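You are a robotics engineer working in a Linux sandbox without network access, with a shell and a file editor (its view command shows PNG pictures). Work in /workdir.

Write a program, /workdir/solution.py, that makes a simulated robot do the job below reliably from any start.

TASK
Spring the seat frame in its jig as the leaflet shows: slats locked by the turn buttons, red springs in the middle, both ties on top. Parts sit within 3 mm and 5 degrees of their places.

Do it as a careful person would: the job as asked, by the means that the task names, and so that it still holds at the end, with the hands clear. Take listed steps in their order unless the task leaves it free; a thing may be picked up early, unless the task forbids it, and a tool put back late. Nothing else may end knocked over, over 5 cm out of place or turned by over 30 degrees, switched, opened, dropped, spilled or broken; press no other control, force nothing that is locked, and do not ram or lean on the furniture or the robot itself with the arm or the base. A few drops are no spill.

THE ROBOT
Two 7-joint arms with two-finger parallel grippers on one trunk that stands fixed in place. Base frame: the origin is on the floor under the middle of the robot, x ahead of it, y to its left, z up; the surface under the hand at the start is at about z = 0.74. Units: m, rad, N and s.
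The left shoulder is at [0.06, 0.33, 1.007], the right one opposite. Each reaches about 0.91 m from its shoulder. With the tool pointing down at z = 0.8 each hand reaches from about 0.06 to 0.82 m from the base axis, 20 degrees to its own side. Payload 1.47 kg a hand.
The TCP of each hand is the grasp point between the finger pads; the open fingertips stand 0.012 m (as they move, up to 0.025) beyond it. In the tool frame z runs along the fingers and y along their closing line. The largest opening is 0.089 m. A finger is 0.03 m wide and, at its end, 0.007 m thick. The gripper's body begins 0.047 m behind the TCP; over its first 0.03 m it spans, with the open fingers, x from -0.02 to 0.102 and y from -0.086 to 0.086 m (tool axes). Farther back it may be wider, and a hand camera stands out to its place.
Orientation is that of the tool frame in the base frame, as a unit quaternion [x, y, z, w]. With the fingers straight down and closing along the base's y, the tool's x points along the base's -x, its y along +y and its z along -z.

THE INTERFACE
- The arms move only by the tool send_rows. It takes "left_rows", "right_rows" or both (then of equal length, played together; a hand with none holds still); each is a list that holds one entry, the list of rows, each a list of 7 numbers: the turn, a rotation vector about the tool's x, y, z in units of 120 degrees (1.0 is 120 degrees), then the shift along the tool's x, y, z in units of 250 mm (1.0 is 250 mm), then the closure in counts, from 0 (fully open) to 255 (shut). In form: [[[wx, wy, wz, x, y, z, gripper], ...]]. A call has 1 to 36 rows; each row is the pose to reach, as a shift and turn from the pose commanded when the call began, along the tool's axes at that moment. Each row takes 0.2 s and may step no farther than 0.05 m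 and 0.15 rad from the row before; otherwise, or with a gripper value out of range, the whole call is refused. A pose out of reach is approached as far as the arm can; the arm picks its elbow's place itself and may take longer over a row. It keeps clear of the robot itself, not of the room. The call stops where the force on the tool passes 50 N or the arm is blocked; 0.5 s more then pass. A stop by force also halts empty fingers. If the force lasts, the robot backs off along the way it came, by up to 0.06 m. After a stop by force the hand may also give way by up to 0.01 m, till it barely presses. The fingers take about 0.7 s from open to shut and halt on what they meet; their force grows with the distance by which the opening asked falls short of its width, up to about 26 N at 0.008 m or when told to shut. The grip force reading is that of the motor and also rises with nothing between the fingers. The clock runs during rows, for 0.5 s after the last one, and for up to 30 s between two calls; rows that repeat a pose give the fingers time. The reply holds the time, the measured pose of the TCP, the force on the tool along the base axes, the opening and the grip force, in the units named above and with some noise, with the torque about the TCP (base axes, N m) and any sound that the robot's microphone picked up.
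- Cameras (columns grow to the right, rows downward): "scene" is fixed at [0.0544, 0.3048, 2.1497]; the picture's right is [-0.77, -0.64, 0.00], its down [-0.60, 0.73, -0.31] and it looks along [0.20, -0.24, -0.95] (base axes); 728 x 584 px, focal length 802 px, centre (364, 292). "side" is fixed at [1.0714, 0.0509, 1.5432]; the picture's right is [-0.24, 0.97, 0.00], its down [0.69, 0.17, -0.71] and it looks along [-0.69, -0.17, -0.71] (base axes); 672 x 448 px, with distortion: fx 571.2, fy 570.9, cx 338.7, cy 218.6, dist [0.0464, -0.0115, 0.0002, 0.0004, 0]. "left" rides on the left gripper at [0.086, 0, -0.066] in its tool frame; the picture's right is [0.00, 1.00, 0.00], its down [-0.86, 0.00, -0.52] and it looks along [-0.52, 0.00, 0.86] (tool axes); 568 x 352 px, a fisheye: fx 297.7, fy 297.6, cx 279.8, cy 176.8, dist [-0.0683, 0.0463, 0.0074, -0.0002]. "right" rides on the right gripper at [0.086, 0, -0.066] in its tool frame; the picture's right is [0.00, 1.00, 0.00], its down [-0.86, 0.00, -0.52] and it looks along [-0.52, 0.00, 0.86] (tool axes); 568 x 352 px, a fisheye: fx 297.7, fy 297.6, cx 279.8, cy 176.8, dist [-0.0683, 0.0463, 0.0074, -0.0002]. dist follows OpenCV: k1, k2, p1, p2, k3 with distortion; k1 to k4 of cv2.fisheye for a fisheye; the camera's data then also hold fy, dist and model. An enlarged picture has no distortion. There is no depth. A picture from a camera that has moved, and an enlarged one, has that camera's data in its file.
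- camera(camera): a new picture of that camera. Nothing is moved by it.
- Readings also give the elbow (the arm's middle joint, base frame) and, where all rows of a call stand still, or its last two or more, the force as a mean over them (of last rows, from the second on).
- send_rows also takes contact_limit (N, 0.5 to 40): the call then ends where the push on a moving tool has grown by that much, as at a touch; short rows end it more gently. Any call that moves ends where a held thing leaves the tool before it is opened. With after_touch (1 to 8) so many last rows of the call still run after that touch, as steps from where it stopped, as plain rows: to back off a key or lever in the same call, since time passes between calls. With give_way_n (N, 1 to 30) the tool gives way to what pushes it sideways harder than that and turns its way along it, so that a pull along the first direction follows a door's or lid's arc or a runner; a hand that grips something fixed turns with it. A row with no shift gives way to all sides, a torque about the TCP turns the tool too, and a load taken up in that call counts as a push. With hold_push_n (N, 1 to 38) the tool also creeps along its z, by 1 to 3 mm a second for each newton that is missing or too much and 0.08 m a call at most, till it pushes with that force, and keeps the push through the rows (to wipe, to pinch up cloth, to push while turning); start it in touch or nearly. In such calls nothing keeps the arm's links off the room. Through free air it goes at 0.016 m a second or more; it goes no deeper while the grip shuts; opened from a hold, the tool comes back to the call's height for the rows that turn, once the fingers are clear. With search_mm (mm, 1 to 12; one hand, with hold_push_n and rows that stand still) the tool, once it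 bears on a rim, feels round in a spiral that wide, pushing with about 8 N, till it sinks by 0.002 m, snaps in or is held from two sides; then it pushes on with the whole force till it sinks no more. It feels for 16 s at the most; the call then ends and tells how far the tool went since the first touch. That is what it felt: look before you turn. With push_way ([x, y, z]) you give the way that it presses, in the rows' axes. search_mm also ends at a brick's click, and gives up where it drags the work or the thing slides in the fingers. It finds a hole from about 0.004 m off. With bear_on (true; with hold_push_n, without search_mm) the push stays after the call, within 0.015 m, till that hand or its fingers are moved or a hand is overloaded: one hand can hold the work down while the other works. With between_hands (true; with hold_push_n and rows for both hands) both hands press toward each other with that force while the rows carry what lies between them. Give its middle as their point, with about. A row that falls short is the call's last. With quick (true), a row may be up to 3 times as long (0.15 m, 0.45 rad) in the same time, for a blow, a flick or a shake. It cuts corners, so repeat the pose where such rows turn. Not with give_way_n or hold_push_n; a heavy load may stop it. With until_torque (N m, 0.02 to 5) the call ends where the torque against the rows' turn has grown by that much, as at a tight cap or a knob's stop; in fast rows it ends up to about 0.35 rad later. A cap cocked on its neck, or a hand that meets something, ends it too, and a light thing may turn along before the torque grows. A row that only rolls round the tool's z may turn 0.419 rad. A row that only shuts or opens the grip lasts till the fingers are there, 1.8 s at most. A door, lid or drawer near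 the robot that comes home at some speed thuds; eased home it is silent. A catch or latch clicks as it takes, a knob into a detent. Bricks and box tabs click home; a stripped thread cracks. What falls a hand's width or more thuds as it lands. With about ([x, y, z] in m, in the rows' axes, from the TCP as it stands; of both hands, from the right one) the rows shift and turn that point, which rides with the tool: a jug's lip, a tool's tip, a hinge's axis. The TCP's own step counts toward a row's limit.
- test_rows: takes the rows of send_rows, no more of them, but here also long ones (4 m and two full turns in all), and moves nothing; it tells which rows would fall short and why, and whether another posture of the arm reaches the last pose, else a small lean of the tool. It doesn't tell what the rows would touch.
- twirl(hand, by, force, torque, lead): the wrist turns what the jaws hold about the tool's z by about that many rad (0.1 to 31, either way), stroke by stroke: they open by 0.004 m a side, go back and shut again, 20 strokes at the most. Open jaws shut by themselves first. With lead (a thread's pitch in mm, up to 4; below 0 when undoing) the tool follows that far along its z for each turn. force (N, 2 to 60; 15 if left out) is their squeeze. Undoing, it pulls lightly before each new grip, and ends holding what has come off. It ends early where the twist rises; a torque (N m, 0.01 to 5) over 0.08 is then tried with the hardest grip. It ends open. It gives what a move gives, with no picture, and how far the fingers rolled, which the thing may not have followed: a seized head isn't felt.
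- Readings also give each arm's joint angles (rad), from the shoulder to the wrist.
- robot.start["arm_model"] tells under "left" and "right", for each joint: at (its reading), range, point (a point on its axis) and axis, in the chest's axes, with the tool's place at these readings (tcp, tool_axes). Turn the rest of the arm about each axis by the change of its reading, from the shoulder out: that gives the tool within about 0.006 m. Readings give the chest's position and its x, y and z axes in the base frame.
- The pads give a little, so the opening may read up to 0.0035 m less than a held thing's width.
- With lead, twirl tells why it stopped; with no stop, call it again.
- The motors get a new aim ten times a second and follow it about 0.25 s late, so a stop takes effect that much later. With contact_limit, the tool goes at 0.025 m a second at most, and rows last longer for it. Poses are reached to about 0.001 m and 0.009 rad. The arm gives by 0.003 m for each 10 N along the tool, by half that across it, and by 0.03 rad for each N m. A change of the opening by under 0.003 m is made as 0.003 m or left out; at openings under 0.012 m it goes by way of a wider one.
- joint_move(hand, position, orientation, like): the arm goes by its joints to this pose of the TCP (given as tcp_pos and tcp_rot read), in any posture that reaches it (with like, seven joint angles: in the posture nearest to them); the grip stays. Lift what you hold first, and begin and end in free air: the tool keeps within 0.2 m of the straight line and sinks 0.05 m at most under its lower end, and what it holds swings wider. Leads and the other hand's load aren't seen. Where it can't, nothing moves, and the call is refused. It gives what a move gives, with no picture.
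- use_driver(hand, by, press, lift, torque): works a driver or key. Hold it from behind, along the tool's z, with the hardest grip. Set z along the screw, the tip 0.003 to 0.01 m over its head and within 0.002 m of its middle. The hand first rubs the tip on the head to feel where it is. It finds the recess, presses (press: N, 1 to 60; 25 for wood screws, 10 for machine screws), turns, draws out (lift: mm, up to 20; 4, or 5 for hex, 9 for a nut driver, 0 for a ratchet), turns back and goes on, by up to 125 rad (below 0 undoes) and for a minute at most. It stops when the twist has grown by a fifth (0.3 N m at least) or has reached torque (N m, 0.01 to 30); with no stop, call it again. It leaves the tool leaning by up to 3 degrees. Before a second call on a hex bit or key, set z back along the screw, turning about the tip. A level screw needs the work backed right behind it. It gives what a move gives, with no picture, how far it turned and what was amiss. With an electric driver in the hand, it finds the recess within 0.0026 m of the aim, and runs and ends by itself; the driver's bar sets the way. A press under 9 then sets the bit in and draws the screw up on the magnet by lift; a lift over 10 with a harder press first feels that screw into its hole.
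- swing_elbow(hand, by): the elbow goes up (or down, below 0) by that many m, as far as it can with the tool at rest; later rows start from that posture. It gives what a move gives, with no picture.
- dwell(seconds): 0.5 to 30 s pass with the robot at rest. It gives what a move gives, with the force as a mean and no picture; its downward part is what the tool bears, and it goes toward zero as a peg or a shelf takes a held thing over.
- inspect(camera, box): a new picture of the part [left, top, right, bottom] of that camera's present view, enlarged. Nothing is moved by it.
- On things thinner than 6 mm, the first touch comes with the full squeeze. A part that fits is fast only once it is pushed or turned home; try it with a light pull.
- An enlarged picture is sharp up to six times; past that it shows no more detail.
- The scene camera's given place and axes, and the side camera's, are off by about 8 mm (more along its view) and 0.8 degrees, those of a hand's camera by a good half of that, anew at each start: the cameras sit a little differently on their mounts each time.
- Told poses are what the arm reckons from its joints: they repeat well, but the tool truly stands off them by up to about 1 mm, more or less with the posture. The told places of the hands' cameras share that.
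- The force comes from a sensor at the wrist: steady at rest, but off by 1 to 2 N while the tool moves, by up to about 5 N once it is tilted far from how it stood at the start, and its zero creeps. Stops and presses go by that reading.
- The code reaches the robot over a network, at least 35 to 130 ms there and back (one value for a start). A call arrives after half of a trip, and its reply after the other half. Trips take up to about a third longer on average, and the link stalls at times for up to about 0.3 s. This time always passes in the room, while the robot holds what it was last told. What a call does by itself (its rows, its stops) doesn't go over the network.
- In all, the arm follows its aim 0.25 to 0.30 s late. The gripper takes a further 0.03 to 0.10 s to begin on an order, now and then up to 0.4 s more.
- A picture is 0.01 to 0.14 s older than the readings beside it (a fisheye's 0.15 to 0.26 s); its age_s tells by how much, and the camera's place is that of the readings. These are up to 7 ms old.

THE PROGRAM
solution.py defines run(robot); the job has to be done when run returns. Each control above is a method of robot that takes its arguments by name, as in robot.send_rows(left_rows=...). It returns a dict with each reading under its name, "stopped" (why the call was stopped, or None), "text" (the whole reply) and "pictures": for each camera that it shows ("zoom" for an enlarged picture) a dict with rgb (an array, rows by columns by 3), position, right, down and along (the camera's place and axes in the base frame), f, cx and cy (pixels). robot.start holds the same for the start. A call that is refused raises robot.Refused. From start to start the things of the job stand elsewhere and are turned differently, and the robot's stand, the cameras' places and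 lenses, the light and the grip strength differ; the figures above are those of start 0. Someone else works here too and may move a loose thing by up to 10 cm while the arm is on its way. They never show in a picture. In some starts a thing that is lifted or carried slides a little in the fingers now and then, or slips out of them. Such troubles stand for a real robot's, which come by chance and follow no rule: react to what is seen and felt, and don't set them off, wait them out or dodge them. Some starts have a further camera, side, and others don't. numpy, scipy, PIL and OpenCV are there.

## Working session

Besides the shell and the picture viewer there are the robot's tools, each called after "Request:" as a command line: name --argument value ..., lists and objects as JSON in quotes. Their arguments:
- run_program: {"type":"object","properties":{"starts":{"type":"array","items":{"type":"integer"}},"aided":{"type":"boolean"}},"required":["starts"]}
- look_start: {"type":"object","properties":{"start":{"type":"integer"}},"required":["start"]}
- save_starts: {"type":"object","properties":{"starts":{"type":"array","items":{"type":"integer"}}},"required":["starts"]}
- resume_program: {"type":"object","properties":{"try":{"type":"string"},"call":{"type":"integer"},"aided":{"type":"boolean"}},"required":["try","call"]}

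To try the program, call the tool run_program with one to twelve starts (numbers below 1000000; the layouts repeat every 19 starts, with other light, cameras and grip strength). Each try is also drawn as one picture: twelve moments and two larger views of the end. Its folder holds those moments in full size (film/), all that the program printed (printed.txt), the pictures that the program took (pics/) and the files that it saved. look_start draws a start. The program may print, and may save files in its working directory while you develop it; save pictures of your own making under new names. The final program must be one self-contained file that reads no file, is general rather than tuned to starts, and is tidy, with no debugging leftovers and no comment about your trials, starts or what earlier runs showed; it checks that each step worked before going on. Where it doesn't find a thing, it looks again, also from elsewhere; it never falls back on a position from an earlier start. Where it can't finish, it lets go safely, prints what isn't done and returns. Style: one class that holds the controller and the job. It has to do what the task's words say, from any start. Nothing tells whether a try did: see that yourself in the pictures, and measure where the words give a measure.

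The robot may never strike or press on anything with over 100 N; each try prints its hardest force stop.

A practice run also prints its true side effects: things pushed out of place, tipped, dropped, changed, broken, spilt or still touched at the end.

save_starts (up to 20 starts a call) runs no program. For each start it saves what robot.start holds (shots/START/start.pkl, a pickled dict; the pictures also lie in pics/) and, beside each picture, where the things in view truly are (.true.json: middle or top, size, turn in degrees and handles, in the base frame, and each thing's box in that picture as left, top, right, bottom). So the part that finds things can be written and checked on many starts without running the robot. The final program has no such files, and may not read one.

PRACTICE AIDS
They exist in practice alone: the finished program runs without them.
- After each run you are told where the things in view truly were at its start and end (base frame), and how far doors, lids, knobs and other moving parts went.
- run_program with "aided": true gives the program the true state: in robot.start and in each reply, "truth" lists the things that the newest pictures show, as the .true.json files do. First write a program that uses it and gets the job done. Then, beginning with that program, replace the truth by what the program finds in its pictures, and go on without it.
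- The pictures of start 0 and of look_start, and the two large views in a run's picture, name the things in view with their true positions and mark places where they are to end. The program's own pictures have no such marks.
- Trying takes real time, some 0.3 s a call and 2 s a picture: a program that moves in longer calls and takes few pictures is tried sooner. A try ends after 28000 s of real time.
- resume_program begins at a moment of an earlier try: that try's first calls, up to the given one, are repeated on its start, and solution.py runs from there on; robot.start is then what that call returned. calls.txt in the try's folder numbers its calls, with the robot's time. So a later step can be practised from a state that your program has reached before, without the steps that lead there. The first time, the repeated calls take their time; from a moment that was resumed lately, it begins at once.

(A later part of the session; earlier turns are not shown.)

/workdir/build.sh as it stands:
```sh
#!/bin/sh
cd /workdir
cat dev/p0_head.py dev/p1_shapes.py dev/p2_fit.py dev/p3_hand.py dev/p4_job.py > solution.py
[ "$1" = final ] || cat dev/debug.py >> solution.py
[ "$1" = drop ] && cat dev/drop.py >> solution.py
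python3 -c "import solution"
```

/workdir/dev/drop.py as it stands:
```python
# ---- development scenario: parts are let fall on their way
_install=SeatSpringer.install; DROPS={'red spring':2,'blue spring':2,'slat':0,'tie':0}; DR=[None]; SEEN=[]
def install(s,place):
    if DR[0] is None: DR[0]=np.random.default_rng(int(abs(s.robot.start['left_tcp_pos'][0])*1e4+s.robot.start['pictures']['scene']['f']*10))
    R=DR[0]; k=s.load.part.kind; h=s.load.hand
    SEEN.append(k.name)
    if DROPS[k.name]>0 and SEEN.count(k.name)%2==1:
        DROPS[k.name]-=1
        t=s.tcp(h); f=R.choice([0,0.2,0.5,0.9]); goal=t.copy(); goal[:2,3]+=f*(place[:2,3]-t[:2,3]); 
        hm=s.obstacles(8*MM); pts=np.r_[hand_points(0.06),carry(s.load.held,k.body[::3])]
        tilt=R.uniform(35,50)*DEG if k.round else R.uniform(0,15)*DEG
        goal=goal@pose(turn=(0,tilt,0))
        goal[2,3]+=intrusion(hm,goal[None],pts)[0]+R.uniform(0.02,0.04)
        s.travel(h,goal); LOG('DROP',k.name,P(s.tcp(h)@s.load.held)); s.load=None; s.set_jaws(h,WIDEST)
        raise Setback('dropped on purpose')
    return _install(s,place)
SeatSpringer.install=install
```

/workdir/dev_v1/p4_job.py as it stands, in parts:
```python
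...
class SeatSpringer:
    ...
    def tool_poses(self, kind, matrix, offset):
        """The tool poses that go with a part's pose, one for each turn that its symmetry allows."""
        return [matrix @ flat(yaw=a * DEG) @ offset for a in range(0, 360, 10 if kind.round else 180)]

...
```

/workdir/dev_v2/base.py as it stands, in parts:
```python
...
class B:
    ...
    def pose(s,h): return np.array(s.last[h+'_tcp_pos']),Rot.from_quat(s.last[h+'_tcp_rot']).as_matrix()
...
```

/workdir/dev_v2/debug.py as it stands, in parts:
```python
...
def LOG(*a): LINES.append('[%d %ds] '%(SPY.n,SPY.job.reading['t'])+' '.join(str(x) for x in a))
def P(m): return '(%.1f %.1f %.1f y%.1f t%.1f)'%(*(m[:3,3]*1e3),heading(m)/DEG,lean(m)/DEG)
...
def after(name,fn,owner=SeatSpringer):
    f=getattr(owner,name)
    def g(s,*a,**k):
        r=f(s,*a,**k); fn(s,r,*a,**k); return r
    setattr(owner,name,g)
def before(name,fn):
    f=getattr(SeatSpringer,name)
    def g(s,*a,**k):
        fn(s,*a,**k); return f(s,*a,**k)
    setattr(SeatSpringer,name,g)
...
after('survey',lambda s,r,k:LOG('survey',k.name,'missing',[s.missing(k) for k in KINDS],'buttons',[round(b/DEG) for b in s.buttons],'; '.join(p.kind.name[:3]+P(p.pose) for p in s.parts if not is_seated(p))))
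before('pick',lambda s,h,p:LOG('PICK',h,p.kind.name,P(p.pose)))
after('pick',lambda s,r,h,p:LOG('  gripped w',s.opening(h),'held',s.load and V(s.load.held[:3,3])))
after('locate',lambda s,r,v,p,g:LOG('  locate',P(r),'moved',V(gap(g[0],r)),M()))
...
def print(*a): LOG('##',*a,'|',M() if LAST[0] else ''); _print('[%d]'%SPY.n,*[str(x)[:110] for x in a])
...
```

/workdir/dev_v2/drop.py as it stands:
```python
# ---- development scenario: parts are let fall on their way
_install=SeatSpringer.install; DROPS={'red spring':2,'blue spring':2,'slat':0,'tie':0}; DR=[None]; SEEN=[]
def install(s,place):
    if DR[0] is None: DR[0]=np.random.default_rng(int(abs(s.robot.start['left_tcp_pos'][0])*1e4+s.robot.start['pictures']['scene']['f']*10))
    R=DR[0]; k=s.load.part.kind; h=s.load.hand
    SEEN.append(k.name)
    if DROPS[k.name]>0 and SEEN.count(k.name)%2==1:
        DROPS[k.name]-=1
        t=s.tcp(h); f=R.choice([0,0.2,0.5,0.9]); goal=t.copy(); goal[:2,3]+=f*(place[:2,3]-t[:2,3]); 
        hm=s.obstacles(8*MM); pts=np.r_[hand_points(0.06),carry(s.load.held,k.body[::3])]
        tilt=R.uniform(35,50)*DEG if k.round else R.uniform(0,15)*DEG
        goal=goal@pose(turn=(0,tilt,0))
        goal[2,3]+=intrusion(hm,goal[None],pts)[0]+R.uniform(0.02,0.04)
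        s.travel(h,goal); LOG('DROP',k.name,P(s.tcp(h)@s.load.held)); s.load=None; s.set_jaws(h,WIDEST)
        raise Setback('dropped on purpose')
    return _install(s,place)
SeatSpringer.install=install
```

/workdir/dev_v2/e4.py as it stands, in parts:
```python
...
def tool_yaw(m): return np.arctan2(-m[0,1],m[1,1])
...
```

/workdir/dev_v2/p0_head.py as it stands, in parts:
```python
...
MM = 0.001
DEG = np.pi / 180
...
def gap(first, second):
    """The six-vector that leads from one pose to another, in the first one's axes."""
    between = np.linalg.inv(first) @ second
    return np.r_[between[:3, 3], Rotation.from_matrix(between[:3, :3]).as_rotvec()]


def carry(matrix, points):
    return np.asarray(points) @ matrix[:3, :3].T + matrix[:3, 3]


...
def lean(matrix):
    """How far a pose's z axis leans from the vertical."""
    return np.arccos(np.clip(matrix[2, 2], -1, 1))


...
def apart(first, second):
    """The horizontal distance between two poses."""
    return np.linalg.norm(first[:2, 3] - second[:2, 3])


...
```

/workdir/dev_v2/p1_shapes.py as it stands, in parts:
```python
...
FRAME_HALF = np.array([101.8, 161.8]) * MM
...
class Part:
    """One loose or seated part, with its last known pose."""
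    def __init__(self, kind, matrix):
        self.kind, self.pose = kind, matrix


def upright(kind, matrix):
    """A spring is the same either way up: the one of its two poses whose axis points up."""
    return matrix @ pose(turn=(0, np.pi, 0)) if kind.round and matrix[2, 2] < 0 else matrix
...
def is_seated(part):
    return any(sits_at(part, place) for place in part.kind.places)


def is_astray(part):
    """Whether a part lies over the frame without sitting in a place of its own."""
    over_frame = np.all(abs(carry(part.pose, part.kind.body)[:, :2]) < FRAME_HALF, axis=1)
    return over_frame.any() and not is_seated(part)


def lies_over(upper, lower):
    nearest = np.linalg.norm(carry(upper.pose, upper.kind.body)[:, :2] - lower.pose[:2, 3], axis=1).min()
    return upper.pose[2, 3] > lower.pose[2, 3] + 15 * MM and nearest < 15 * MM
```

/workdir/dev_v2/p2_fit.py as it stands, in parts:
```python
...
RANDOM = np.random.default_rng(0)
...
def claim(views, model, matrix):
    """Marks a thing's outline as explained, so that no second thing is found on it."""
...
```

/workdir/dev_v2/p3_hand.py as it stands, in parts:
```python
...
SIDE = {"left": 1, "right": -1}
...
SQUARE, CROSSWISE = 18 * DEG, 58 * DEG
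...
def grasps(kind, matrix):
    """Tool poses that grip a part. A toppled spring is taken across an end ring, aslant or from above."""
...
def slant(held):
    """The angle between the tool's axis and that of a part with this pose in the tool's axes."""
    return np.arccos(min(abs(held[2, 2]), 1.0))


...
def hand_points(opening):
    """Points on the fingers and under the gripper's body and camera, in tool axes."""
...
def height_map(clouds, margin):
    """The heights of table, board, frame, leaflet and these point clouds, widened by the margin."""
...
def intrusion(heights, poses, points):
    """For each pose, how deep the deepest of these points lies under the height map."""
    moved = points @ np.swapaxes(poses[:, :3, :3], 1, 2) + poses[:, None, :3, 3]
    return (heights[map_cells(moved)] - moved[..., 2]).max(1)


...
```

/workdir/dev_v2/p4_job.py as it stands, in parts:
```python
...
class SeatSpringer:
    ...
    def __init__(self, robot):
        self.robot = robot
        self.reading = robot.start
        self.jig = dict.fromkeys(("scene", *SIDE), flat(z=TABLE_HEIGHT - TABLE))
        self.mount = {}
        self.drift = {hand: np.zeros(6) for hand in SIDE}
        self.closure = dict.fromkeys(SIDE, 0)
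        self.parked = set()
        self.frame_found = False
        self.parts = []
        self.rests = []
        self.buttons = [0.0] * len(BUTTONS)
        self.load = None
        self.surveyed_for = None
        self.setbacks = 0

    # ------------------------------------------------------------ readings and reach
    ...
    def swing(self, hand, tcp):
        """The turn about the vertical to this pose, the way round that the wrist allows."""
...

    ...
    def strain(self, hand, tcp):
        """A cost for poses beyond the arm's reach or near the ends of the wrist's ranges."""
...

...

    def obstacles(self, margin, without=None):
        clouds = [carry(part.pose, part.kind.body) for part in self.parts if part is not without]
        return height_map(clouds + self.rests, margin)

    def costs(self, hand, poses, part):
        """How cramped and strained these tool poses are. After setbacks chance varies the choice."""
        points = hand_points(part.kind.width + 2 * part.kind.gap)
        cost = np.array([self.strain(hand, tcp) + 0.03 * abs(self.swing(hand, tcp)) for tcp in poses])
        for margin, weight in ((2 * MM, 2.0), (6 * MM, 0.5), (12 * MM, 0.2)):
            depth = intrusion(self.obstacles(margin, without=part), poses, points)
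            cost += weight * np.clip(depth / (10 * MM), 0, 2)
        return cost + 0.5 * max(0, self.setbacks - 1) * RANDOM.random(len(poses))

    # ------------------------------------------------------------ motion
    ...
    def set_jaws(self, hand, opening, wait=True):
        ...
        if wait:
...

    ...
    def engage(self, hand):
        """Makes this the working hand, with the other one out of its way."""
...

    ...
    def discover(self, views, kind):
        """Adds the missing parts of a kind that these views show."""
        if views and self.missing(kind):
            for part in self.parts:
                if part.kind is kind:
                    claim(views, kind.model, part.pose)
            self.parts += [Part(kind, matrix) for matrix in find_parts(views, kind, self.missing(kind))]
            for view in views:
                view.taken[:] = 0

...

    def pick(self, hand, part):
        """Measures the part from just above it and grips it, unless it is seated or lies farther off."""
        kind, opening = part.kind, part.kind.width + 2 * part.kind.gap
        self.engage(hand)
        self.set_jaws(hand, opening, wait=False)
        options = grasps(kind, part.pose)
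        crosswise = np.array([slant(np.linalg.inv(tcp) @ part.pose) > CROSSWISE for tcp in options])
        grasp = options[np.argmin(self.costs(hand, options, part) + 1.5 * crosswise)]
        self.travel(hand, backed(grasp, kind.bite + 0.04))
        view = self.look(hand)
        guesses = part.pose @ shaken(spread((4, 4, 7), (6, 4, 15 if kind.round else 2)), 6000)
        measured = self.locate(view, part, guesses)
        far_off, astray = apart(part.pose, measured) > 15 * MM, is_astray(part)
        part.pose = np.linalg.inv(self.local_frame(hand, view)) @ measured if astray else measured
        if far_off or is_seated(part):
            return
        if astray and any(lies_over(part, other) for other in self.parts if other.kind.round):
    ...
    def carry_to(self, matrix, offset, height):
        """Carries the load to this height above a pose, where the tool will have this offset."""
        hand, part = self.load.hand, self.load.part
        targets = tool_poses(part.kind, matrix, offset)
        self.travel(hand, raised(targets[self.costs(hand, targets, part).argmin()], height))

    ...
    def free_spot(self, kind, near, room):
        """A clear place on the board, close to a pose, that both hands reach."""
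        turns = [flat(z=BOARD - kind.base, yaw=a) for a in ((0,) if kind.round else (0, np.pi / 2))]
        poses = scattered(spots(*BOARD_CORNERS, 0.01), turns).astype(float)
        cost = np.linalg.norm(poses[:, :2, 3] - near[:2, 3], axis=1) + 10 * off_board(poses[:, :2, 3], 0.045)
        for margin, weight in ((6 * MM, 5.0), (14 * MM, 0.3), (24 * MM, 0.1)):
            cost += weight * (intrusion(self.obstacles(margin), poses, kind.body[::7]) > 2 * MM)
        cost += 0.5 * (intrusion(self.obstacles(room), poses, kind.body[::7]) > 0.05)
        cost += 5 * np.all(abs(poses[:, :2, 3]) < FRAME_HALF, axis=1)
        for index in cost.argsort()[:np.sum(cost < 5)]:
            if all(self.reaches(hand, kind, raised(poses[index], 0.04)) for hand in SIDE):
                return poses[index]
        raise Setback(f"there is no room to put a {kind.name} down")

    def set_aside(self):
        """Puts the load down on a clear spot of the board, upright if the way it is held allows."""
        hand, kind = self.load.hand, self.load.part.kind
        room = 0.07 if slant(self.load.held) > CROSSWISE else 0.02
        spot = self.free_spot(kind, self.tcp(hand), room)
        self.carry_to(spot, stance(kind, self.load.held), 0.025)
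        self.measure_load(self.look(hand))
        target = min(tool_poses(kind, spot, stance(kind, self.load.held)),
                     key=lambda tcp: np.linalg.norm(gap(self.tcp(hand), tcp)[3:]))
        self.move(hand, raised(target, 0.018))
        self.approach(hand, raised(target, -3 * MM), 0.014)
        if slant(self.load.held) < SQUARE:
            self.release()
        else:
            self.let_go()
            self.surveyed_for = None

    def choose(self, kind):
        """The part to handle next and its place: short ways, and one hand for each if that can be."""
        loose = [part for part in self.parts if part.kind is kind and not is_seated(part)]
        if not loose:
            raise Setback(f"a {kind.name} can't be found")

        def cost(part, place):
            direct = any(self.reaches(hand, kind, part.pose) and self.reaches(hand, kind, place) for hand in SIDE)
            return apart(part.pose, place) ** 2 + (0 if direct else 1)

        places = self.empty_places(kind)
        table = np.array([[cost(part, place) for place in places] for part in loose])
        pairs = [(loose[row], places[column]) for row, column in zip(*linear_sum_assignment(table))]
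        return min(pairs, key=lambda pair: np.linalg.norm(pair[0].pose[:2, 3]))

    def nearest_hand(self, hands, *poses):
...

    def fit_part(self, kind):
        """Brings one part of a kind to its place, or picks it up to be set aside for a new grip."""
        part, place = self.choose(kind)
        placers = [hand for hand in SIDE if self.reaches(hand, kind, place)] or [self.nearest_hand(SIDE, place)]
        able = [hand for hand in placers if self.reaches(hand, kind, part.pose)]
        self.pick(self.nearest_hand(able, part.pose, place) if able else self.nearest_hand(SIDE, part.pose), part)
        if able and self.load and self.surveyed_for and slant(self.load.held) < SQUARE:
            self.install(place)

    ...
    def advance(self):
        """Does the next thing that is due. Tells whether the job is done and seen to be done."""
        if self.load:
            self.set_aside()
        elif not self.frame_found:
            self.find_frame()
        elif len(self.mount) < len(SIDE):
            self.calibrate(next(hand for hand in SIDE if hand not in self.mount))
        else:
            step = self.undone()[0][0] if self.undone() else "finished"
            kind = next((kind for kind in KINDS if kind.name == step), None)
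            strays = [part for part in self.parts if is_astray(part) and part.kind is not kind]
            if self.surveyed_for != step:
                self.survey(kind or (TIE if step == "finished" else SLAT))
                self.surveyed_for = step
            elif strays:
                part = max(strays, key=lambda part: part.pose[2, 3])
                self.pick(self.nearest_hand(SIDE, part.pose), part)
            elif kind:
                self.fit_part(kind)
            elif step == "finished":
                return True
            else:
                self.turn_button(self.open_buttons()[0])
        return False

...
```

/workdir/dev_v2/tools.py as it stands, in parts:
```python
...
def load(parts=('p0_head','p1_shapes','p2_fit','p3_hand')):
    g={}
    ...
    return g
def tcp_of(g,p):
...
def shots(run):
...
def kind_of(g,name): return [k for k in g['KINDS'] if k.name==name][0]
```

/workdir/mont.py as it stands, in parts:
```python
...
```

```bash
cd /workdir; f(){ sed -n "/DROP/,\$p" runs/015_start$1/log.txt | grep -v "  frame\|settle\|forgot" | sed -E 's/survey ([a-z ]+) missing (\[[^]]*\]).*/survey \2/; s/ j7.*//' | cut -c1-135; }; f 13 | head -64; echo ......; f 13 | sed -n '/^\[456/,/^\[600/p' | head -50
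```

```text
[177 356s] DROP red spring (-15.4 -4.4 72.4 y39.2 t40.3)
[178 358s] ## Setback: dropped on purpose | 0.78 0.76 seen 1.00
[184 365s] survey [0, 0, 0, 0]
[184 365s] PICK left red spring (-1.4 45.6 25.0 y19.6 t88.1)
[187 374s]   locate (-1.8 45.2 26.6 y20.1 t88.2) moved [-1.7 -0.2 -0.2 2.6 4.1 89.2] 0.94 0.93 seen 1.00
[189 381s]   approach True [-0.1 -1.0 2.8 -0.4 2.1 -1.7] F [-1.1, -0.7, 0.4]
[191 384s]   gripped w 0.0527 held [24.2 0.0 39.2]
[191 384s]  aside (-165.0 100.0 7.5 y0.0 t0.0) slant 43
[194 390s]   load True moved [1.0 -0.5 -0.8 -10.8 -8.9 -52.9] 0.91 0.90 seen 0.93
[196 395s]   approach True [1.0 0.1 1.9 5.5 1.2 2.0] F [-0.1, -0.1, -0.2]
[204 404s] survey [0, 0, 0, 0]
[204 404s] PICK right red spring (-157.3 84.0 4.7 y100.4 t0.5)
[207 412s]   locate (-158.1 84.3 7.2 y96.7 t0.3) moved [0.4 0.7 2.5 -0.3 9.0 -64.6] 0.71 0.71 seen 1.00
[209 419s]   approach False [0.5 0.3 0.8 -0.2 -0.8 2.4] F [-0.2, -0.3, 0.2]
[210 421s]   gripped w 0.052 held [0.4 0.0 42.7]
[210 421s]  install (-42.0 -31.0 40.5 y0.0 t0.0)
[213 425s]   load True moved [0.4 -0.1 0.0 3.1 10.4 -3.1] 0.80 0.80 seen 0.93
[215 430s]   approach True [-0.3 0.2 1.6 1.9 0.2 -0.1] F [-0.1, -0.4, 0.5]
[219 434s]   locate (-41.3 -30.2 40.4 y100.6 t0.2) moved [-0.7 0.0 0.5 -4.3 -0.2 20.9] 0.77 0.77 seen 1.00
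[219 434s]   released (-41.4 -31.3 40.5 y100.6 t0.2)
[219 434s] PICK left red spring (36.3 225.3 6.4 y70.5 t0.1)
[224 447s]   locate (36.0 225.3 6.8 y73.2 t0.3) moved [-0.2 0.2 0.4 -6.7 -1.0 46.7] 0.74 0.74 seen 1.00
[226 453s]   approach False [-0.1 -0.4 0.6 -3.7 -3.4 -1.9] F [-0.2, 0.2, 0.0]
[227 455s]   gripped w 0.0512 held [-0.4 0.0 42.5]
[228 459s] DROP red spring (69.2 176.2 99.7 y79.9 t49.1)
[229 461s] ## Setback: dropped on purpose | 0.74 0.74 seen 1.00
[235 468s] survey [0, 0, 0, 0]
[235 468s] PICK left red spring (64.8 230.9 -8.8 y-172.4 t89.5)
[238 477s]   locate (63.6 229.2 -5.4 y-171.5 t89.8) moved [-2.8 2.5 -1.5 2.3 4.3 32.9] 0.91 0.90 seen 1.00
[240 480s]   approach True [-2.5 5.2 52.8 3.0 13.0 -2.1] F [-0.4, -0.4, 3.0]
[243 483s] ## Setback: the fingers did not get hold of a red spring | 0.91 0.90 seen 1.00
[244 488s] ## Setback: the left arm fell short | 0.91 0.90 seen 1.00
[250 491s] survey [0, 0, 0, 0]
[250 491s] PICK left red spring (63.6 229.2 -5.4 y-171.5 t89.8)
[253 499s]   locate (62.8 224.7 -4.7 y-176.0 t89.8) moved [-0.2 1.6 -4.3 71.9 -25.9 7.1] 0.85 0.85 seen 1.00
[255 502s]   approach True [-1.1 -0.4 34.5 -0.3 -0.6 -1.7] F [-0.2, -0.2, 0.2]
[258 506s] ## Setback: the fingers did not get hold of a red spring | 0.85 0.85 seen 1.00
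[264 512s] survey [0, 0, 0, 0]
[264 512s] PICK left red spring (62.8 224.7 -4.7 y-176.0 t89.8)
[267 519s]   locate (62.8 221.5 -5.3 y-177.3 t89.8) moved [0.7 0.1 -3.1 26.1 -7.3 -28.0] 0.90 0.90 seen 1.00
[268 519s] STOP stopped in row 3 (left hand): the force on the tool passed its limit at 50 N (the readings are from after the stop); th
[268 520s] ## Setback: stopped in row 3 (left hand): the force on the tool passed its limit at 50 N (the readings are from after the st
[274 526s] survey [0, 0, 0, 0]
[274 526s] PICK left blue spring (28.5 179.9 5.8 y91.0 t59.6)
[277 536s]   locate (27.2 178.9 10.7 y81.2 t58.9) moved [3.5 2.8 2.5 -2.7 12.4 -125.9] 0.77 0.76 seen 1.00
[279 542s]   approach True [-0.9 -0.3 4.5 -7.3 -5.1 2.8] F [-0.2, 0.3, 1.1]
[281 545s]   gripped w 0.0525 held [-31.7 0.0 31.6]
[281 545s]  aside (-165.0 110.0 7.5 y0.0 t0.0) slant 59
[285 555s]   load True moved [-0.7 0.1 0.3 6.8 -2.6 29.1] 0.65 0.65 seen 0.94
[287 559s]   approach True [1.1 -0.7 1.8 -7.8 2.9 2.6] F [-0.1, -0.2, 0.0]
[296 571s] survey [0, 0, 0, 0]
[296 571s] PICK left red spring (62.8 221.5 -5.3 y-177.3 t89.8)
[299 579s]   locate (63.5 221.6 -5.2 y-175.7 t89.7) moved [-0.3 -0.6 0.0 -36.0 8.7 11.5] 0.92 0.92 seen 1.00
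[301 586s]   approach True [-0.4 0.5 4.3 -2.9 -2.2 -3.4] F [-0.2, -0.3, 0.5]
[303 588s]   gripped w 0.0525 held [25.2 0.0 38.8]
[303 588s]  aside (-165.0 -100.0 7.5 y0.0 t0.0) slant 45
[307 598s]   load True moved [0.1 -0.3 -0.7 -10.0 6.3 -4.3] 0.84 0.84 seen 0.92
[309 603s]   approach True [0.7 0.3 2.6 -4.5 2.3 -4.2] F [0.0, 0.0, -0.3]
[317 613s] survey [0, 0, 0, 0]
[317 613s] PICK right red spring (-173.0 -115.8 8.1 y69.9 t0.2)
[320 621s]   locate (-173.4 -115.2 6.8 y81.1 t0.3) moved [0.4 0.6 -1.3 -3.1 -8.6 196.2] 0.78 0.77 seen 1.00
[322 627s]   approach False [0.0 0.1 -0.4 -1.7 -2.7 5.2] F [0.0, -0.6, 0.5]
[323 629s]   gripped w 0.052 held [-0.1 0.0 41.4]
[323 629s]  install (42.0 -31.0 40.5 y0.0 t0.0)
......
[456 902s] ## Setback: dropped on purpose | 0.75 0.75 seen 1.00
[462 911s] survey [0, 0, 0, 0]
[462 911s] PICK right blue spring (-109.9 225.0 7.1 y-81.4 t0.1)
[466 921s]   locate (-109.5 225.5 6.7 y-90.6 t0.2) moved [-0.4 0.4 -0.4 5.7 -1.3 -159.4] 0.77 0.77 seen 1.00
[468 928s]   approach False [0.3 0.0 0.3 7.9 -0.6 4.5] F [0.2, -1.0, 0.6]
[469 929s]   gripped w 0.0525 held [0.1 -0.0 42.0]
[469 929s]  install (42.0 -93.0 40.5 y0.0 t0.0)
[473 938s]   load True moved [-1.3 -0.8 0.4 -8.2 4.7 -77.8] 0.76 0.75 seen 0.92
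[475 943s]   approach False [0.1 0.4 1.5 -3.2 5.0 -0.0] F [0.1, -0.9, 3.0]
[480 948s]   locate (43.0 -90.5 40.1 y-149.0 t0.1) moved [-0.9 -0.6 -0.8 5.0 -3.5 100.1] 0.78 0.77 seen 1.00
[480 948s]   released (42.8 -91.7 40.0 y-149.1 t0.0)
[480 948s] PICK left blue spring (163.8 201.2 -14.2 y-71.3 t87.8)
[485 962s]   locate (163.3 199.7 -13.4 y-57.7 t88.4) moved [0.8 -0.5 -1.4 1.4 -10.4 4.8] 0.94 0.94 seen 1.00
[487 965s]   approach True [0.2 0.1 33.4 -3.8 6.2 0.9] F [-2.3, 0.0, 0.8]
[490 968s] ## Setback: the fingers did not get hold of a blue spring | 0.94 0.94 seen 1.00
[496 975s] survey [0, 0, 0, 0]
[496 975s] PICK left blue spring (163.3 199.7 -13.4 y-57.7 t88.4)
[499 982s]   locate (165.6 200.5 -16.1 y-11.2 t89.7) moved [-2.7 2.3 0.7 71.8 3106.7 -38.3] 0.92 0.92 seen 1.00
[501 986s]   approach True [-0.4 0.1 32.9 -0.1 -5.9 4.4] F [-2.1, 0.3, 0.0]
[504 989s] ## Setback: the fingers did not get hold of a blue spring | 0.92 0.92 seen 1.00
[510 996s] survey [0, 0, 0, 0]
[510 996s] PICK left blue spring (165.6 200.5 -16.1 y-11.2 t89.7)
[513 1004s]   locate (165.7 200.5 -16.0 y-10.8 t89.8) moved [-0.1 0.2 0.0 -0.9 1.5 -6.9] 0.94 0.93 seen 1.00
[515 1007s]   approach True [-1.0 0.1 27.6 -3.8 1.7 -4.3] F [-1.4, -0.8, 0.1]
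[518 1010s] ## Setback: the fingers did not get hold of a blue spring | 0.94 0.93 seen 1.00
[524 1017s] survey [0, 0, 0, 0]
[524 1017s] PICK left blue spring (165.7 200.5 -16.0 y-10.8 t89.8)
[527 1025s]   locate (165.6 200.6 -16.0 y-6.7 t89.7) moved [-0.1 -0.2 -0.1 0.3 -0.1 15.3] 0.93 0.92 seen 1.00
[529 1029s]   approach True [-1.7 0.6 20.4 -4.8 -0.1 -5.9] F [-1.1, -0.4, 0.4]
[532 1033s] ## Setback: the fingers did not get hold of a blue spring | 0.93 0.92 seen 1.00
[538 1039s] survey [0, 0, 0, 0]
[538 1039s] PICK left blue spring (165.6 200.6 -16.0 y-6.7 t89.7)
[541 1047s]   locate (165.5 200.5 -16.1 y-8.2 t89.7) moved [0.2 -0.0 0.1 0.4 -0.1 -6.5] 0.92 0.91 seen 1.00
[543 1052s]   approach True [-0.7 -0.6 15.1 0.6 -0.1 2.9] F [-1.0, -0.3, 0.0]
[546 1055s] ## Setback: the fingers did not get hold of a blue spring | 0.92 0.91 seen 1.00
[552 1062s] survey [0, 0, 0, 0]
[552 1062s] PICK left blue spring (165.5 200.5 -16.1 y-8.2 t89.7)
[555 1070s]   locate (165.5 200.6 -16.0 y-10.0 t89.7) moved [-0.2 -0.0 -0.1 -1.0 -0.6 -1.9] 0.93 0.92 seen 1.00
[557 1075s]   approach True [-0.6 0.9 13.7 -7.9 -1.4 -1.6] F [-0.7, -0.1, -0.2]
[560 1078s] ## Setback: the fingers did not get hold of a blue spring | 0.93 0.92 seen 1.00
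[566 1085s] survey [0, 0, 0, 0]
[566 1085s] PICK left blue spring (165.5 200.6 -16.0 y-10.0 t89.7)
[569 1093s]   locate (165.6 200.6 -16.1 y-18.4 t89.7) moved [0.1 0.1 0.0 0.0 -0.2 -12.9] 0.94 0.94 seen 1.00
[571 1098s]   approach True [-0.5 0.5 11.5 -0.8 0.4 -0.2] F [-0.4, 0.0, -0.6]
[573 1101s]   gripped w 0.05 held [26.0 -0.0 46.4]
[573 1101s]  aside (-55.0 230.0 7.5 y0.0 t0.0) slant 45
[577 1112s]   load True moved [0.6 1.0 0.4 -0.9 -1.0 21.8] 0.87 0.86 seen 0.93
[579 1117s]   approach True [0.0 -0.5 2.9 -0.9 -2.0 2.7] F [-0.3, -0.3, -0.6]
[587 1126s] survey [0, 0, 0, 0]
[587 1126s] PICK left blue spring (-37.8 228.8 9.2 y3.7 t0.2)
```

```bash
cd /workdir; f(){ sed -n "/DROP/,\$p" runs/015_start$1/log.txt | grep -v "  frame\|settle\|forgot" | sed -E 's/survey ([a-z ]+) missing (\[[^]]*\]).*/survey \2/; s/ j7.*//' | cut -c1-135; }; f 17 | head -20; echo; f 15 | head -32
```

```text
[186 358s] DROP red spring (59.9 225.4 115.0 y75.6 t36.0)
[187 360s] ## Setback: dropped on purpose | 0.67 0.66 seen 1.00
[193 365s] survey [0, 0, 0, 0]
[193 365s] PICK left red spring (45.2 209.9 -9.9 y145.0 t89.6)
[196 374s]   locate (45.9 210.6 -5.3 y145.0 t89.6) moved [-4.5 1.1 1.0 -0.9 -0.4 21.4] 0.90 0.90 seen 1.00
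[198 377s]   approach True [-0.0 -0.9 36.3 4.7 5.3 -2.3] F [-0.2, -1.4, 1.4]
[201 380s] ## Setback: the fingers did not get hold of a red spring | 0.90 0.90 seen 1.00
[207 386s] survey [0, 0, 0, 0]
[207 386s] PICK left red spring (45.9 210.6 -5.3 y145.0 t89.6)
[210 393s]   locate (46.2 210.6 -5.5 y144.8 t89.6) moved [0.1 -0.2 0.2 0.7 -0.6 -24.6] 0.92 0.91 seen 1.00
[212 396s]   approach True [0.7 -1.3 36.1 3.1 -2.0 -1.1] F [-0.4, -1.3, 1.7]
[215 399s] ## Setback: the fingers did not get hold of a red spring | 0.92 0.91 seen 1.00
[221 405s] survey [0, 0, 0, 0]
[221 405s] PICK left red spring (46.2 210.6 -5.5 y144.8 t89.6)
[224 413s]   locate (46.1 210.8 -5.4 y145.0 t89.6) moved [-0.1 0.2 0.1 -0.7 0.5 22.1] 0.89 0.89 seen 1.00
[226 415s]   approach True [0.8 -1.3 36.3 4.4 1.4 3.5] F [-0.6, -1.4, 1.4]
[229 419s] ## Setback: the fingers did not get hold of a red spring | 0.89 0.89 seen 1.00
[235 425s] survey [0, 0, 0, 0]
[235 425s] PICK left red spring (46.1 210.8 -5.4 y145.0 t89.6)
[238 432s]   locate (46.1 210.7 -5.7 y145.0 t89.6) moved [0.3 -0.1 -0.0 -0.5 0.4 -16.6] 0.90 0.90 seen 1.00

[182 349s] DROP red spring (25.8 98.3 89.0 y78.3 t44.5)
[183 351s] ## Setback: dropped on purpose | 0.71 0.70 seen 1.00
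[189 358s] survey [0, 0, 0, 0]
[189 358s] PICK right red spring (21.3 97.7 41.4 y66.1 t12.7)
[192 368s]   locate (20.1 97.4 44.9 y75.0 t12.8) moved [-0.6 0.2 3.7 -2.0 6.3 161.0] 0.74 0.73 seen 1.00
[194 374s]   approach False [0.2 -0.4 0.1 2.3 5.4 2.0] F [0.0, -0.4, 0.1]
[195 376s]   gripped w 0.0508 held [0.4 0.0 42.0]
[195 376s]  install (42.0 -31.0 40.5 y0.0 t0.0)
[198 380s]   load True moved [-0.2 1.4 0.2 4.6 15.8 -8.9] 0.78 0.78 seen 0.90
[200 384s]   approach False [-0.5 0.1 2.1 -1.8 1.7 2.0] F [-0.3, -0.3, 2.8]
[205 390s]   locate (42.1 -30.6 40.0 y65.5 t0.4) moved [0.1 0.3 -0.6 -7.5 0.5 -66.7] 0.74 0.73 seen 1.00
[205 390s]   released (42.0 -31.1 40.2 y65.2 t0.3)
[205 390s] PICK left red spring (-35.6 226.2 1.7 y31.7 t0.2)
[210 402s]   locate (-38.5 225.0 6.0 y32.6 t0.4) moved [-3.1 0.5 4.3 -2.7 -6.4 16.2] 0.76 0.75 seen 1.00
[212 408s]   approach False [0.0 -0.2 -0.3 -4.3 1.7 -1.5] F [-0.1, 0.0, -0.2]
[213 410s]   gripped w 0.0516 held [-0.0 0.0 41.5]
[214 415s] DROP red spring (-12.6 -3.8 145.1 y41.5 t43.9)
[215 416s] ## Setback: dropped on purpose | 0.76 0.75 seen 1.00
[221 424s] survey [0, 0, 0, 0]
[221 424s] PICK left red spring (17.4 315.5 -6.0 y-69.6 t28.4)
[224 432s] ## Setback: a red spring is not where it was expected | 0.31 0.31 seen 1.00
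[237 447s] survey [0, 0, 0, 0]
[237 447s] PICK left red spring (23.3 297.3 -5.2 y-34.3 t31.7)
[240 454s] ## Setback: a red spring is not where it was expected | 0.29 0.29 seen 1.00
[246 459s] survey [0, 0, 0, 0]
[246 459s] PICK left red spring (9.4 307.4 15.1 y151.5 t22.9)
[249 467s] ## Setback: a red spring is not where it was expected | 0.27 0.26 seen 1.00
[255 473s] survey [0, 0, 0, 0]
[255 473s] PICK left red spring (15.6 314.2 8.6 y147.2 t23.3)
[258 482s] ## Setback: a red spring is not where it was expected | 0.35 0.28 seen 1.00
[264 488s] survey [0, 0, 0, 0]
[264 488s] PICK left red spring (21.0 316.2 9.4 y-74.4 t15.1)
```

```bash
cd /workdir/dev; cat > v11.py <<'E'
from tools import *
S=shots('015_start13'); S2=shots('015_start17')
ims=[S[485]['rgb'],S[527]['rgb'],S[569]['rgb'],S[238]['rgb'],S2[196]['rgb'],S2[193-1]['rgb'] if 192 in S2 else S2[193]['rgb']]
ims=[cv2.resize(i,(420,420)) for i in ims]
cv2.imwrite('/workdir/v/t1.png',np.vstack([np.hstack(ims[:3]),np.hstack(ims[3:])])[:,:,::-1])
g=load(); globals().update(g)
for n in (485,499,527,569):
    p=S[n]; t=np.linalg.inv(p['jig'])@tcp_of(g,p); print(n,t[:3,3]*1e3,t[:3,2],tool_yaw(t)/DEG,[ (m[:3,3]*1e3,m[:3,2]) for k,m in p['parts'] if lean(m)>1])
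E
python3 v11.py
```

```text
485 [162.04 283.9   30.07] [ 0.02 -0.7  -0.71] 91.38060402638733 [(array([163.77, 201.18, -14.17]), array([-0.02,  1.  ,  0.04]))]
499 [161.34 279.3   35.87] [ 0.02 -0.71 -0.71] 91.35610274696913 [(array([163.31, 199.74, -13.4 ]), array([-0.02,  1.  ,  0.03]))]
527 [165.34 280.79  29.37] [-0.   -0.71 -0.71] 89.8915009278579 [(array([165.74, 200.5 , -16.02]), array([ 0., -1.,  0.]))]
569 [167.64 285.39  27.57] [ 0.01 -0.71 -0.71] 90.31484906208016 [(array([165.52, 200.6 , -15.99]), array([ 0.  , -1.  ,  0.01]))]
```

View /workdir/v/t1.png

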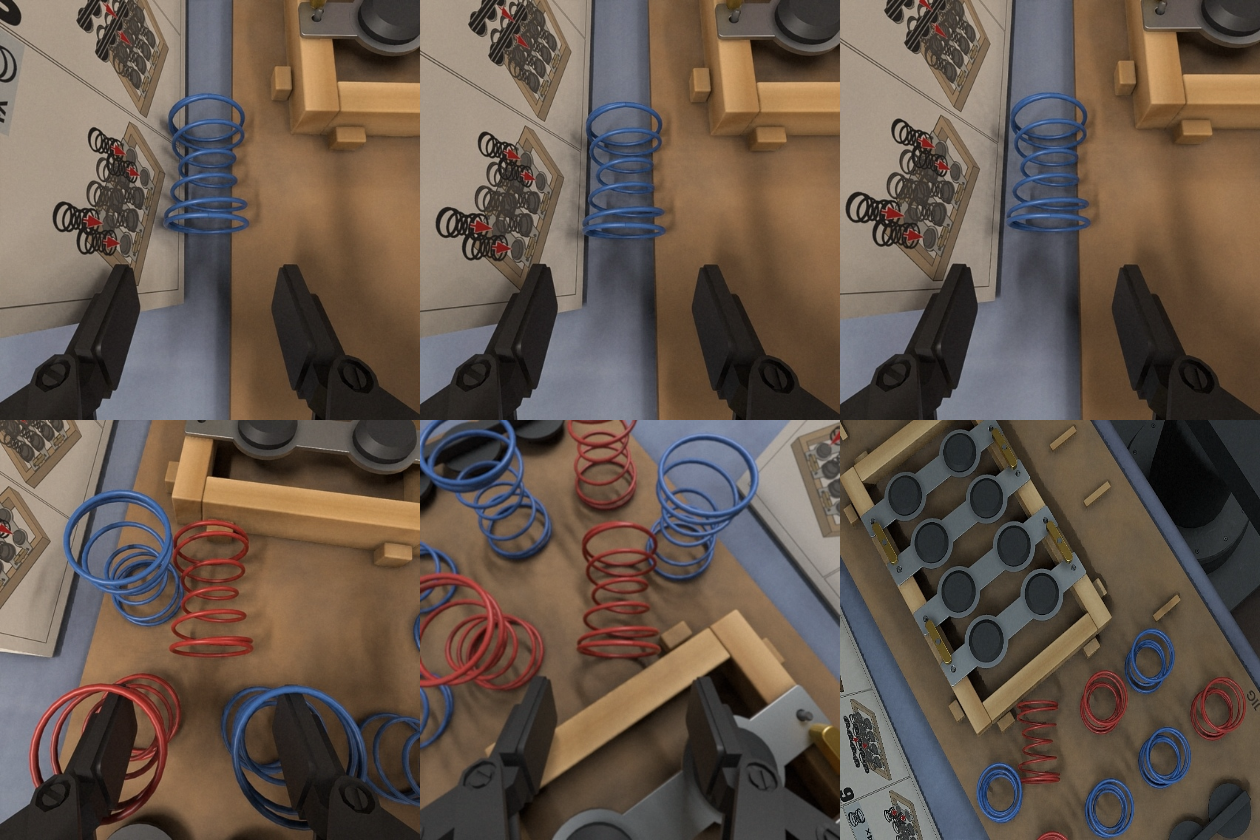

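```bash
cd /workdir/dev; cat > v12.py <<'E'
from tools import *
g=load(); globals().update(g)
for run,n in (('015_start17',196),('015_start13',238),('015_start13',485),('015_start13',187),('015_start13',299)):
    p=shots(run)[n]; parts=[Part(kind_of(g,k),m) for k,m in p['parts']]
    t=np.linalg.inv(p['jig'])@tcp_of(g,p)
    part=min([q for q in parts if lean(q.pose)>1],key=lambda q:apart(q.pose,t)); opts=grasps(part.kind,part.pose)
    pts=hand_points(0.066); sw=np.vstack([pts-(0,0,d) for d in (0,.02,.04,.06)])
    print(run,n,part.pose[:3,3]*1e3,'chosen',np.argmin([np.linalg.norm(gap(o,t)[3:]) for o in opts]))
    for name,cl in (('all',[carry(q.pose,q.kind.body) for q in parts if q is not part]),('fixed',[carry(q.pose,q.kind.body) for q in parts if is_seated(q)])):
        h=height_map(cl,2*MM); print('  ',name,intrusion(h,opts,pts)*1e3,intrusion(h,opts,sw)*1e3)
E
python3 v12.py; grep -c . /dev/null; grep "approach True" ../runs/015_start17/log.txt | tail -9 | cut -c1-70
```

```text
015_start17 196 [ 45.18 209.93  -9.92] chosen 3
   all [72.17 67.01 67.01 29.06 33.17 33.17] [72.17 67.01 67.01 29.06 33.17 33.17]
   fixed [-1.6  -6.84 -6.84 28.89 23.64 23.64] [-1.6  -6.84 -6.84 28.89 23.64 23.64]
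015_start13 238 [ 64.84 230.9   -8.78] chosen 0
   all [54.81 65.12 65.12 70.09 64.85 64.85] [56.23 65.12 65.12 70.09 64.85 64.85]
   fixed [-2.8  -8.05 -8.05  5.19 -0.42 -0.42] [-2.8  -8.05 -8.05  5.19 -0.42 -0.42]
015_start13 485 [163.77 201.18 -14.17] chosen 0
   all [112.04  89.39  82.47 118.26  88.69  92.15] [112.04  89.39  82.47 118.26  88.69  92.15]
   fixed [112.04  89.39  82.47 118.26  88.69  92.15] [112.04  89.39  82.47 118.26  88.69  92.15]
015_start13 187 [-1.36 45.63 25.01] chosen 0
   all [ 3.89 -1.33 -1.33  6.31  1.07  1.07] [ 3.89 -1.33 -1.33  6.31  1.07  1.07]
   fixed [ 3.89 -1.33 -1.33  6.31  1.07  1.07] [ 3.89 -1.33 -1.33  6.31  1.07  1.07]
015_start13 299 [ 62.79 221.54  -5.3 ] chosen 0
   all [65.53 60.31 60.31 54.3  58.27 58.27] [65.53 60.31 60.31 54.3  58.27 58.27]
   fixed [ -6.07 -11.32 -11.32   4.34   6.88   6.88] [ -6.07 -11.32 -11.32   4.34   6.88   6.88]
0
[198 377s]   approach True [-0.0 -0.9 36.3 4.7 5.3 -2.3] F [-0.2, -1.4
[212 396s]   approach True [0.7 -1.3 36.1 3.1 -2.0 -1.1] F [-0.4, -1.3
[226 415s]   approach True [0.8 -1.3 36.3 4.4 1.4 3.5] F [-0.6, -1.4, 
[240 435s]   approach True [0.3 -0.8 36.6 5.6 -0.2 3.5] F [-0.4, -1.2,
[254 454s]   approach True [0.8 -0.5 36.9 1.9 -1.9 2.6] F [-0.6, -1.4,
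[268 473s]   approach True [0.2 -1.1 35.8 4.6 0.5 -1.5] F [0.3, -1.4, 
[283 494s]   approach True [-0.2 0.2 38.8 -1.4 -3.8 3.4] F [-0.7, 0.1,
[298 516s]   approach True [-0.1 -1.2 36.1 7.1 -7.0 -0.4] F [-0.7, -0.
[313 537s]   approach True [-0.5 -0.6 36.2 2.1 1.8 -1.0] F [-0.7, 0.1,
```

```bash
cd /workdir && cat > /tmp/sub.py <<'E'
def sub(path, old, new, count=1):
    path='/workdir/dev/'+path
    s=open(path).read()
    assert s.count(old)>=1, (path, old)
    assert count!=1 or s.count(old)==1, (path, old, s.count(old))
    open(path,'w').write(s.replace(old,new))
E
python3 - <<'E'
import sys; sys.path.insert(0,'/tmp')
from sub import sub
p='p1_shapes.py'
sub(p,'''        self.kind, self.pose = kind, matrix
''','''        self.kind, self.pose = kind, matrix

    def cloud(self):
        return carry(self.pose, self.kind.body)
''')
sub(p,"abs(carry(part.pose, part.kind.body)[:, :2])","abs(part.cloud()[:, :2])")
sub(p,"carry(upper.pose, upper.kind.body)[:, :2]","upper.cloud()[:, :2]")
p='p4_job.py'
sub(p,'''    def obstacles(self, margin, without=None):
        clouds = [carry(part.pose, part.kind.body) for part in self.parts if part is not without]
        return height_map(clouds + self.rests, margin)

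    def costs(self, hand, poses, part):
        """How cramped and strained these tool poses are. After setbacks chance varies the choice."""
        points = hand_points(part.kind.width + 2 * part.kind.gap)
        cost = np.array([self.strain(hand, tcp) + 0.03 * abs(self.swing(hand, tcp)) for tcp in poses])
        for margin, weight in ((2 * MM, 2.0), (6 * MM, 0.5), (12 * MM, 0.2)):
            depth = intrusion(self.obstacles(margin, without=part), poses, points)
            cost += weight * np.clip(depth / (10 * MM), 0, 2)
        return cost + 0.5 * max(0, self.setbacks - 1) * RANDOM.random(len(poses))
''','''    def obstacles(self, margin, parts=None):
        return height_map([part.cloud() for part in (self.parts if parts is None else parts)] + self.rests, margin)

    def costs(self, hand, poses, kind, parts=None):
        """How cramped and strained these tool poses are. After setbacks chance varies the choice."""
        points = hand_points(kind.width + 2 * kind.gap)
        cost = np.array([self.strain(hand, tcp) + 0.03 * abs(self.swing(hand, tcp)) for tcp in poses])
        for margin, weight in ((2 * MM, 2.0), (6 * MM, 0.5), (12 * MM, 0.2)):
            depth = intrusion(self.obstacles(margin, parts), poses, points)
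            cost += weight * np.clip(depth / (10 * MM), 0, 2)
        return cost + 0.5 * max(0, self.setbacks - 1) * RANDOM.random(len(poses))

    def plan_grasp(self, hand, part):
        """The best tool pose for gripping a part, and the loose parts that stand in its way."""
        kind = part.kind
        options, points = grasps(kind, part.pose), hand_points(kind.width + 2 * kind.gap)
        seated = [other for other in self.parts if other is not part and is_seated(other)]
        loose = [other for other in self.parts if other is not part and other not in seated]
        bare = np.maximum(intrusion(self.obstacles(2 * MM, []), options, points), 0)
        hinders = [intrusion(self.obstacles(2 * MM, [other]), options, points) > bare + 4 * MM for other in loose]
        crosswise = np.array([slant(np.linalg.inv(tcp) @ part.pose) > CROSSWISE for tcp in options])
        best = np.argmin(self.costs(hand, options, kind, seated + loose) + self.costs(hand, options, kind, seated)
                         + sum(hinders) + 3 * crosswise)
        return options[best], [other for other, hinder in zip(loose, hinders) if hinder[best]]
''')
sub(p,'''    def pick(self, hand, part):
        """Measures the part from just above it and grips it, unless it is seated or lies farther off."""
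        kind, opening = part.kind, part.kind.width + 2 * part.kind.gap
        self.engage(hand)
        self.set_jaws(hand, opening, wait=False)
        options = grasps(kind, part.pose)
        crosswise = np.array([slant(np.linalg.inv(tcp) @ part.pose) > CROSSWISE for tcp in options])
        grasp = options[np.argmin(self.costs(hand, options, part) + 1.5 * crosswise)]
        self.travel''','''    def fetch(self, hand, part):
        """Picks a part up, or else a loose one that has to make room for the hand."""
        grasp, in_the_way = self.plan_grasp(hand, part)
        self.cramped = part if in_the_way else None
        if in_the_way:
            part = min(in_the_way, key=lambda other: (lean(other.pose) > SQUARE, -other.cloud()[:, 2].max()))
            hand = self.nearest_hand(SIDE, part.pose)
            grasp, _ = self.plan_grasp(hand, part)
        self.pick(hand, part, grasp)

    def pick(self, hand, part, grasp):
        """Measures the part from just above it and grips it, unless it is seated or lies farther off."""
        kind, opening = part.kind, part.kind.width + 2 * part.kind.gap
        self.engage(hand)
        self.set_jaws(hand, opening, wait=False)
        self.travel''')
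sub(p,"        self.load = None\n        self.surveyed_for = None\n","        self.load = None\n        self.cramped = None\n        self.surveyed_for = None\n")
sub(p,"targets[self.costs(hand, targets, part).argmin()]","targets[self.costs(hand, targets, kind).argmin()]")
sub(p,'''        hand, part = self.load.hand, self.load.part
        targets = tool_poses(part.kind, matrix, offset)''','''        hand, kind = self.load.hand, self.load.part.kind
        targets = tool_poses(kind, matrix, offset)''')
sub(p,'''        cost += 5 * np.all(abs(poses[:, :2, 3]) < FRAME_HALF, axis=1)
''','''        cost += 5 * np.all(abs(poses[:, :2, 3]) < FRAME_HALF, axis=1)
        if self.cramped:
            cost += 2 * (np.linalg.norm(poses[:, :2, 3] - self.cramped.pose[:2, 3], axis=1) < 0.17)
''')
sub(p,"return min(pairs, key=lambda pair: np.linalg.norm(pair[0].pose[:2, 3]))","return min(pairs, key=lambda pair: (lean(pair[0].pose) > SQUARE, np.linalg.norm(pair[0].pose[:2, 3])))")
sub(p,'''        self.pick(self.nearest_hand(able, part.pose, place) if able else self.nearest_hand(SIDE, part.pose), part)
        if able and self.load and self.surveyed_for and slant(self.load.held) < SQUARE:''','''        self.fetch(self.nearest_hand(able, part.pose, place) if able else self.nearest_hand(SIDE, part.pose), part)
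        if able and self.load and self.surveyed_for and not self.cramped and slant(self.load.held) < SQUARE:''')
sub(p,"self.pick(self.nearest_hand(SIDE, part.pose), part)","self.fetch(self.nearest_hand(SIDE, part.pose), part)")
sub(p,"                if part.kind is kind:\n                    claim(views, kind.model, part.pose)","                if part.kind.round == kind.round:\n                    claim(views, part.kind.model, part.pose)")
p='debug.py'
sub(p,"before('pick',lambda s,h,p:LOG('PICK',h,p.kind.name,P(p.pose)))","before('pick',lambda s,h,p,g:LOG('PICK',h,p.kind.name,P(p.pose),'CLEARING' if s.cramped else '','pitch %.0f'%(180-lean(g)/DEG)))")
sub(p,"after('pick',lambda s,r,h,p:","after('pick',lambda s,r,h,p,g:")
sub('drop.py',"R.choice([0,0.2,0.5,0.9])","R.choice([0,0.1,0.2,0.4]) if k.round else R.uniform(0,1)")
sub('drop.py',"'slat':0,'tie':0","'slat':1,'tie':1")
sub('drop.py',"'blue spring':2","'blue spring':1")
sub('drop.py',"R.uniform(0.02,0.04)","R.uniform(0.01,0.025)")
E
./build.sh drop
```

```text
(no output)
```

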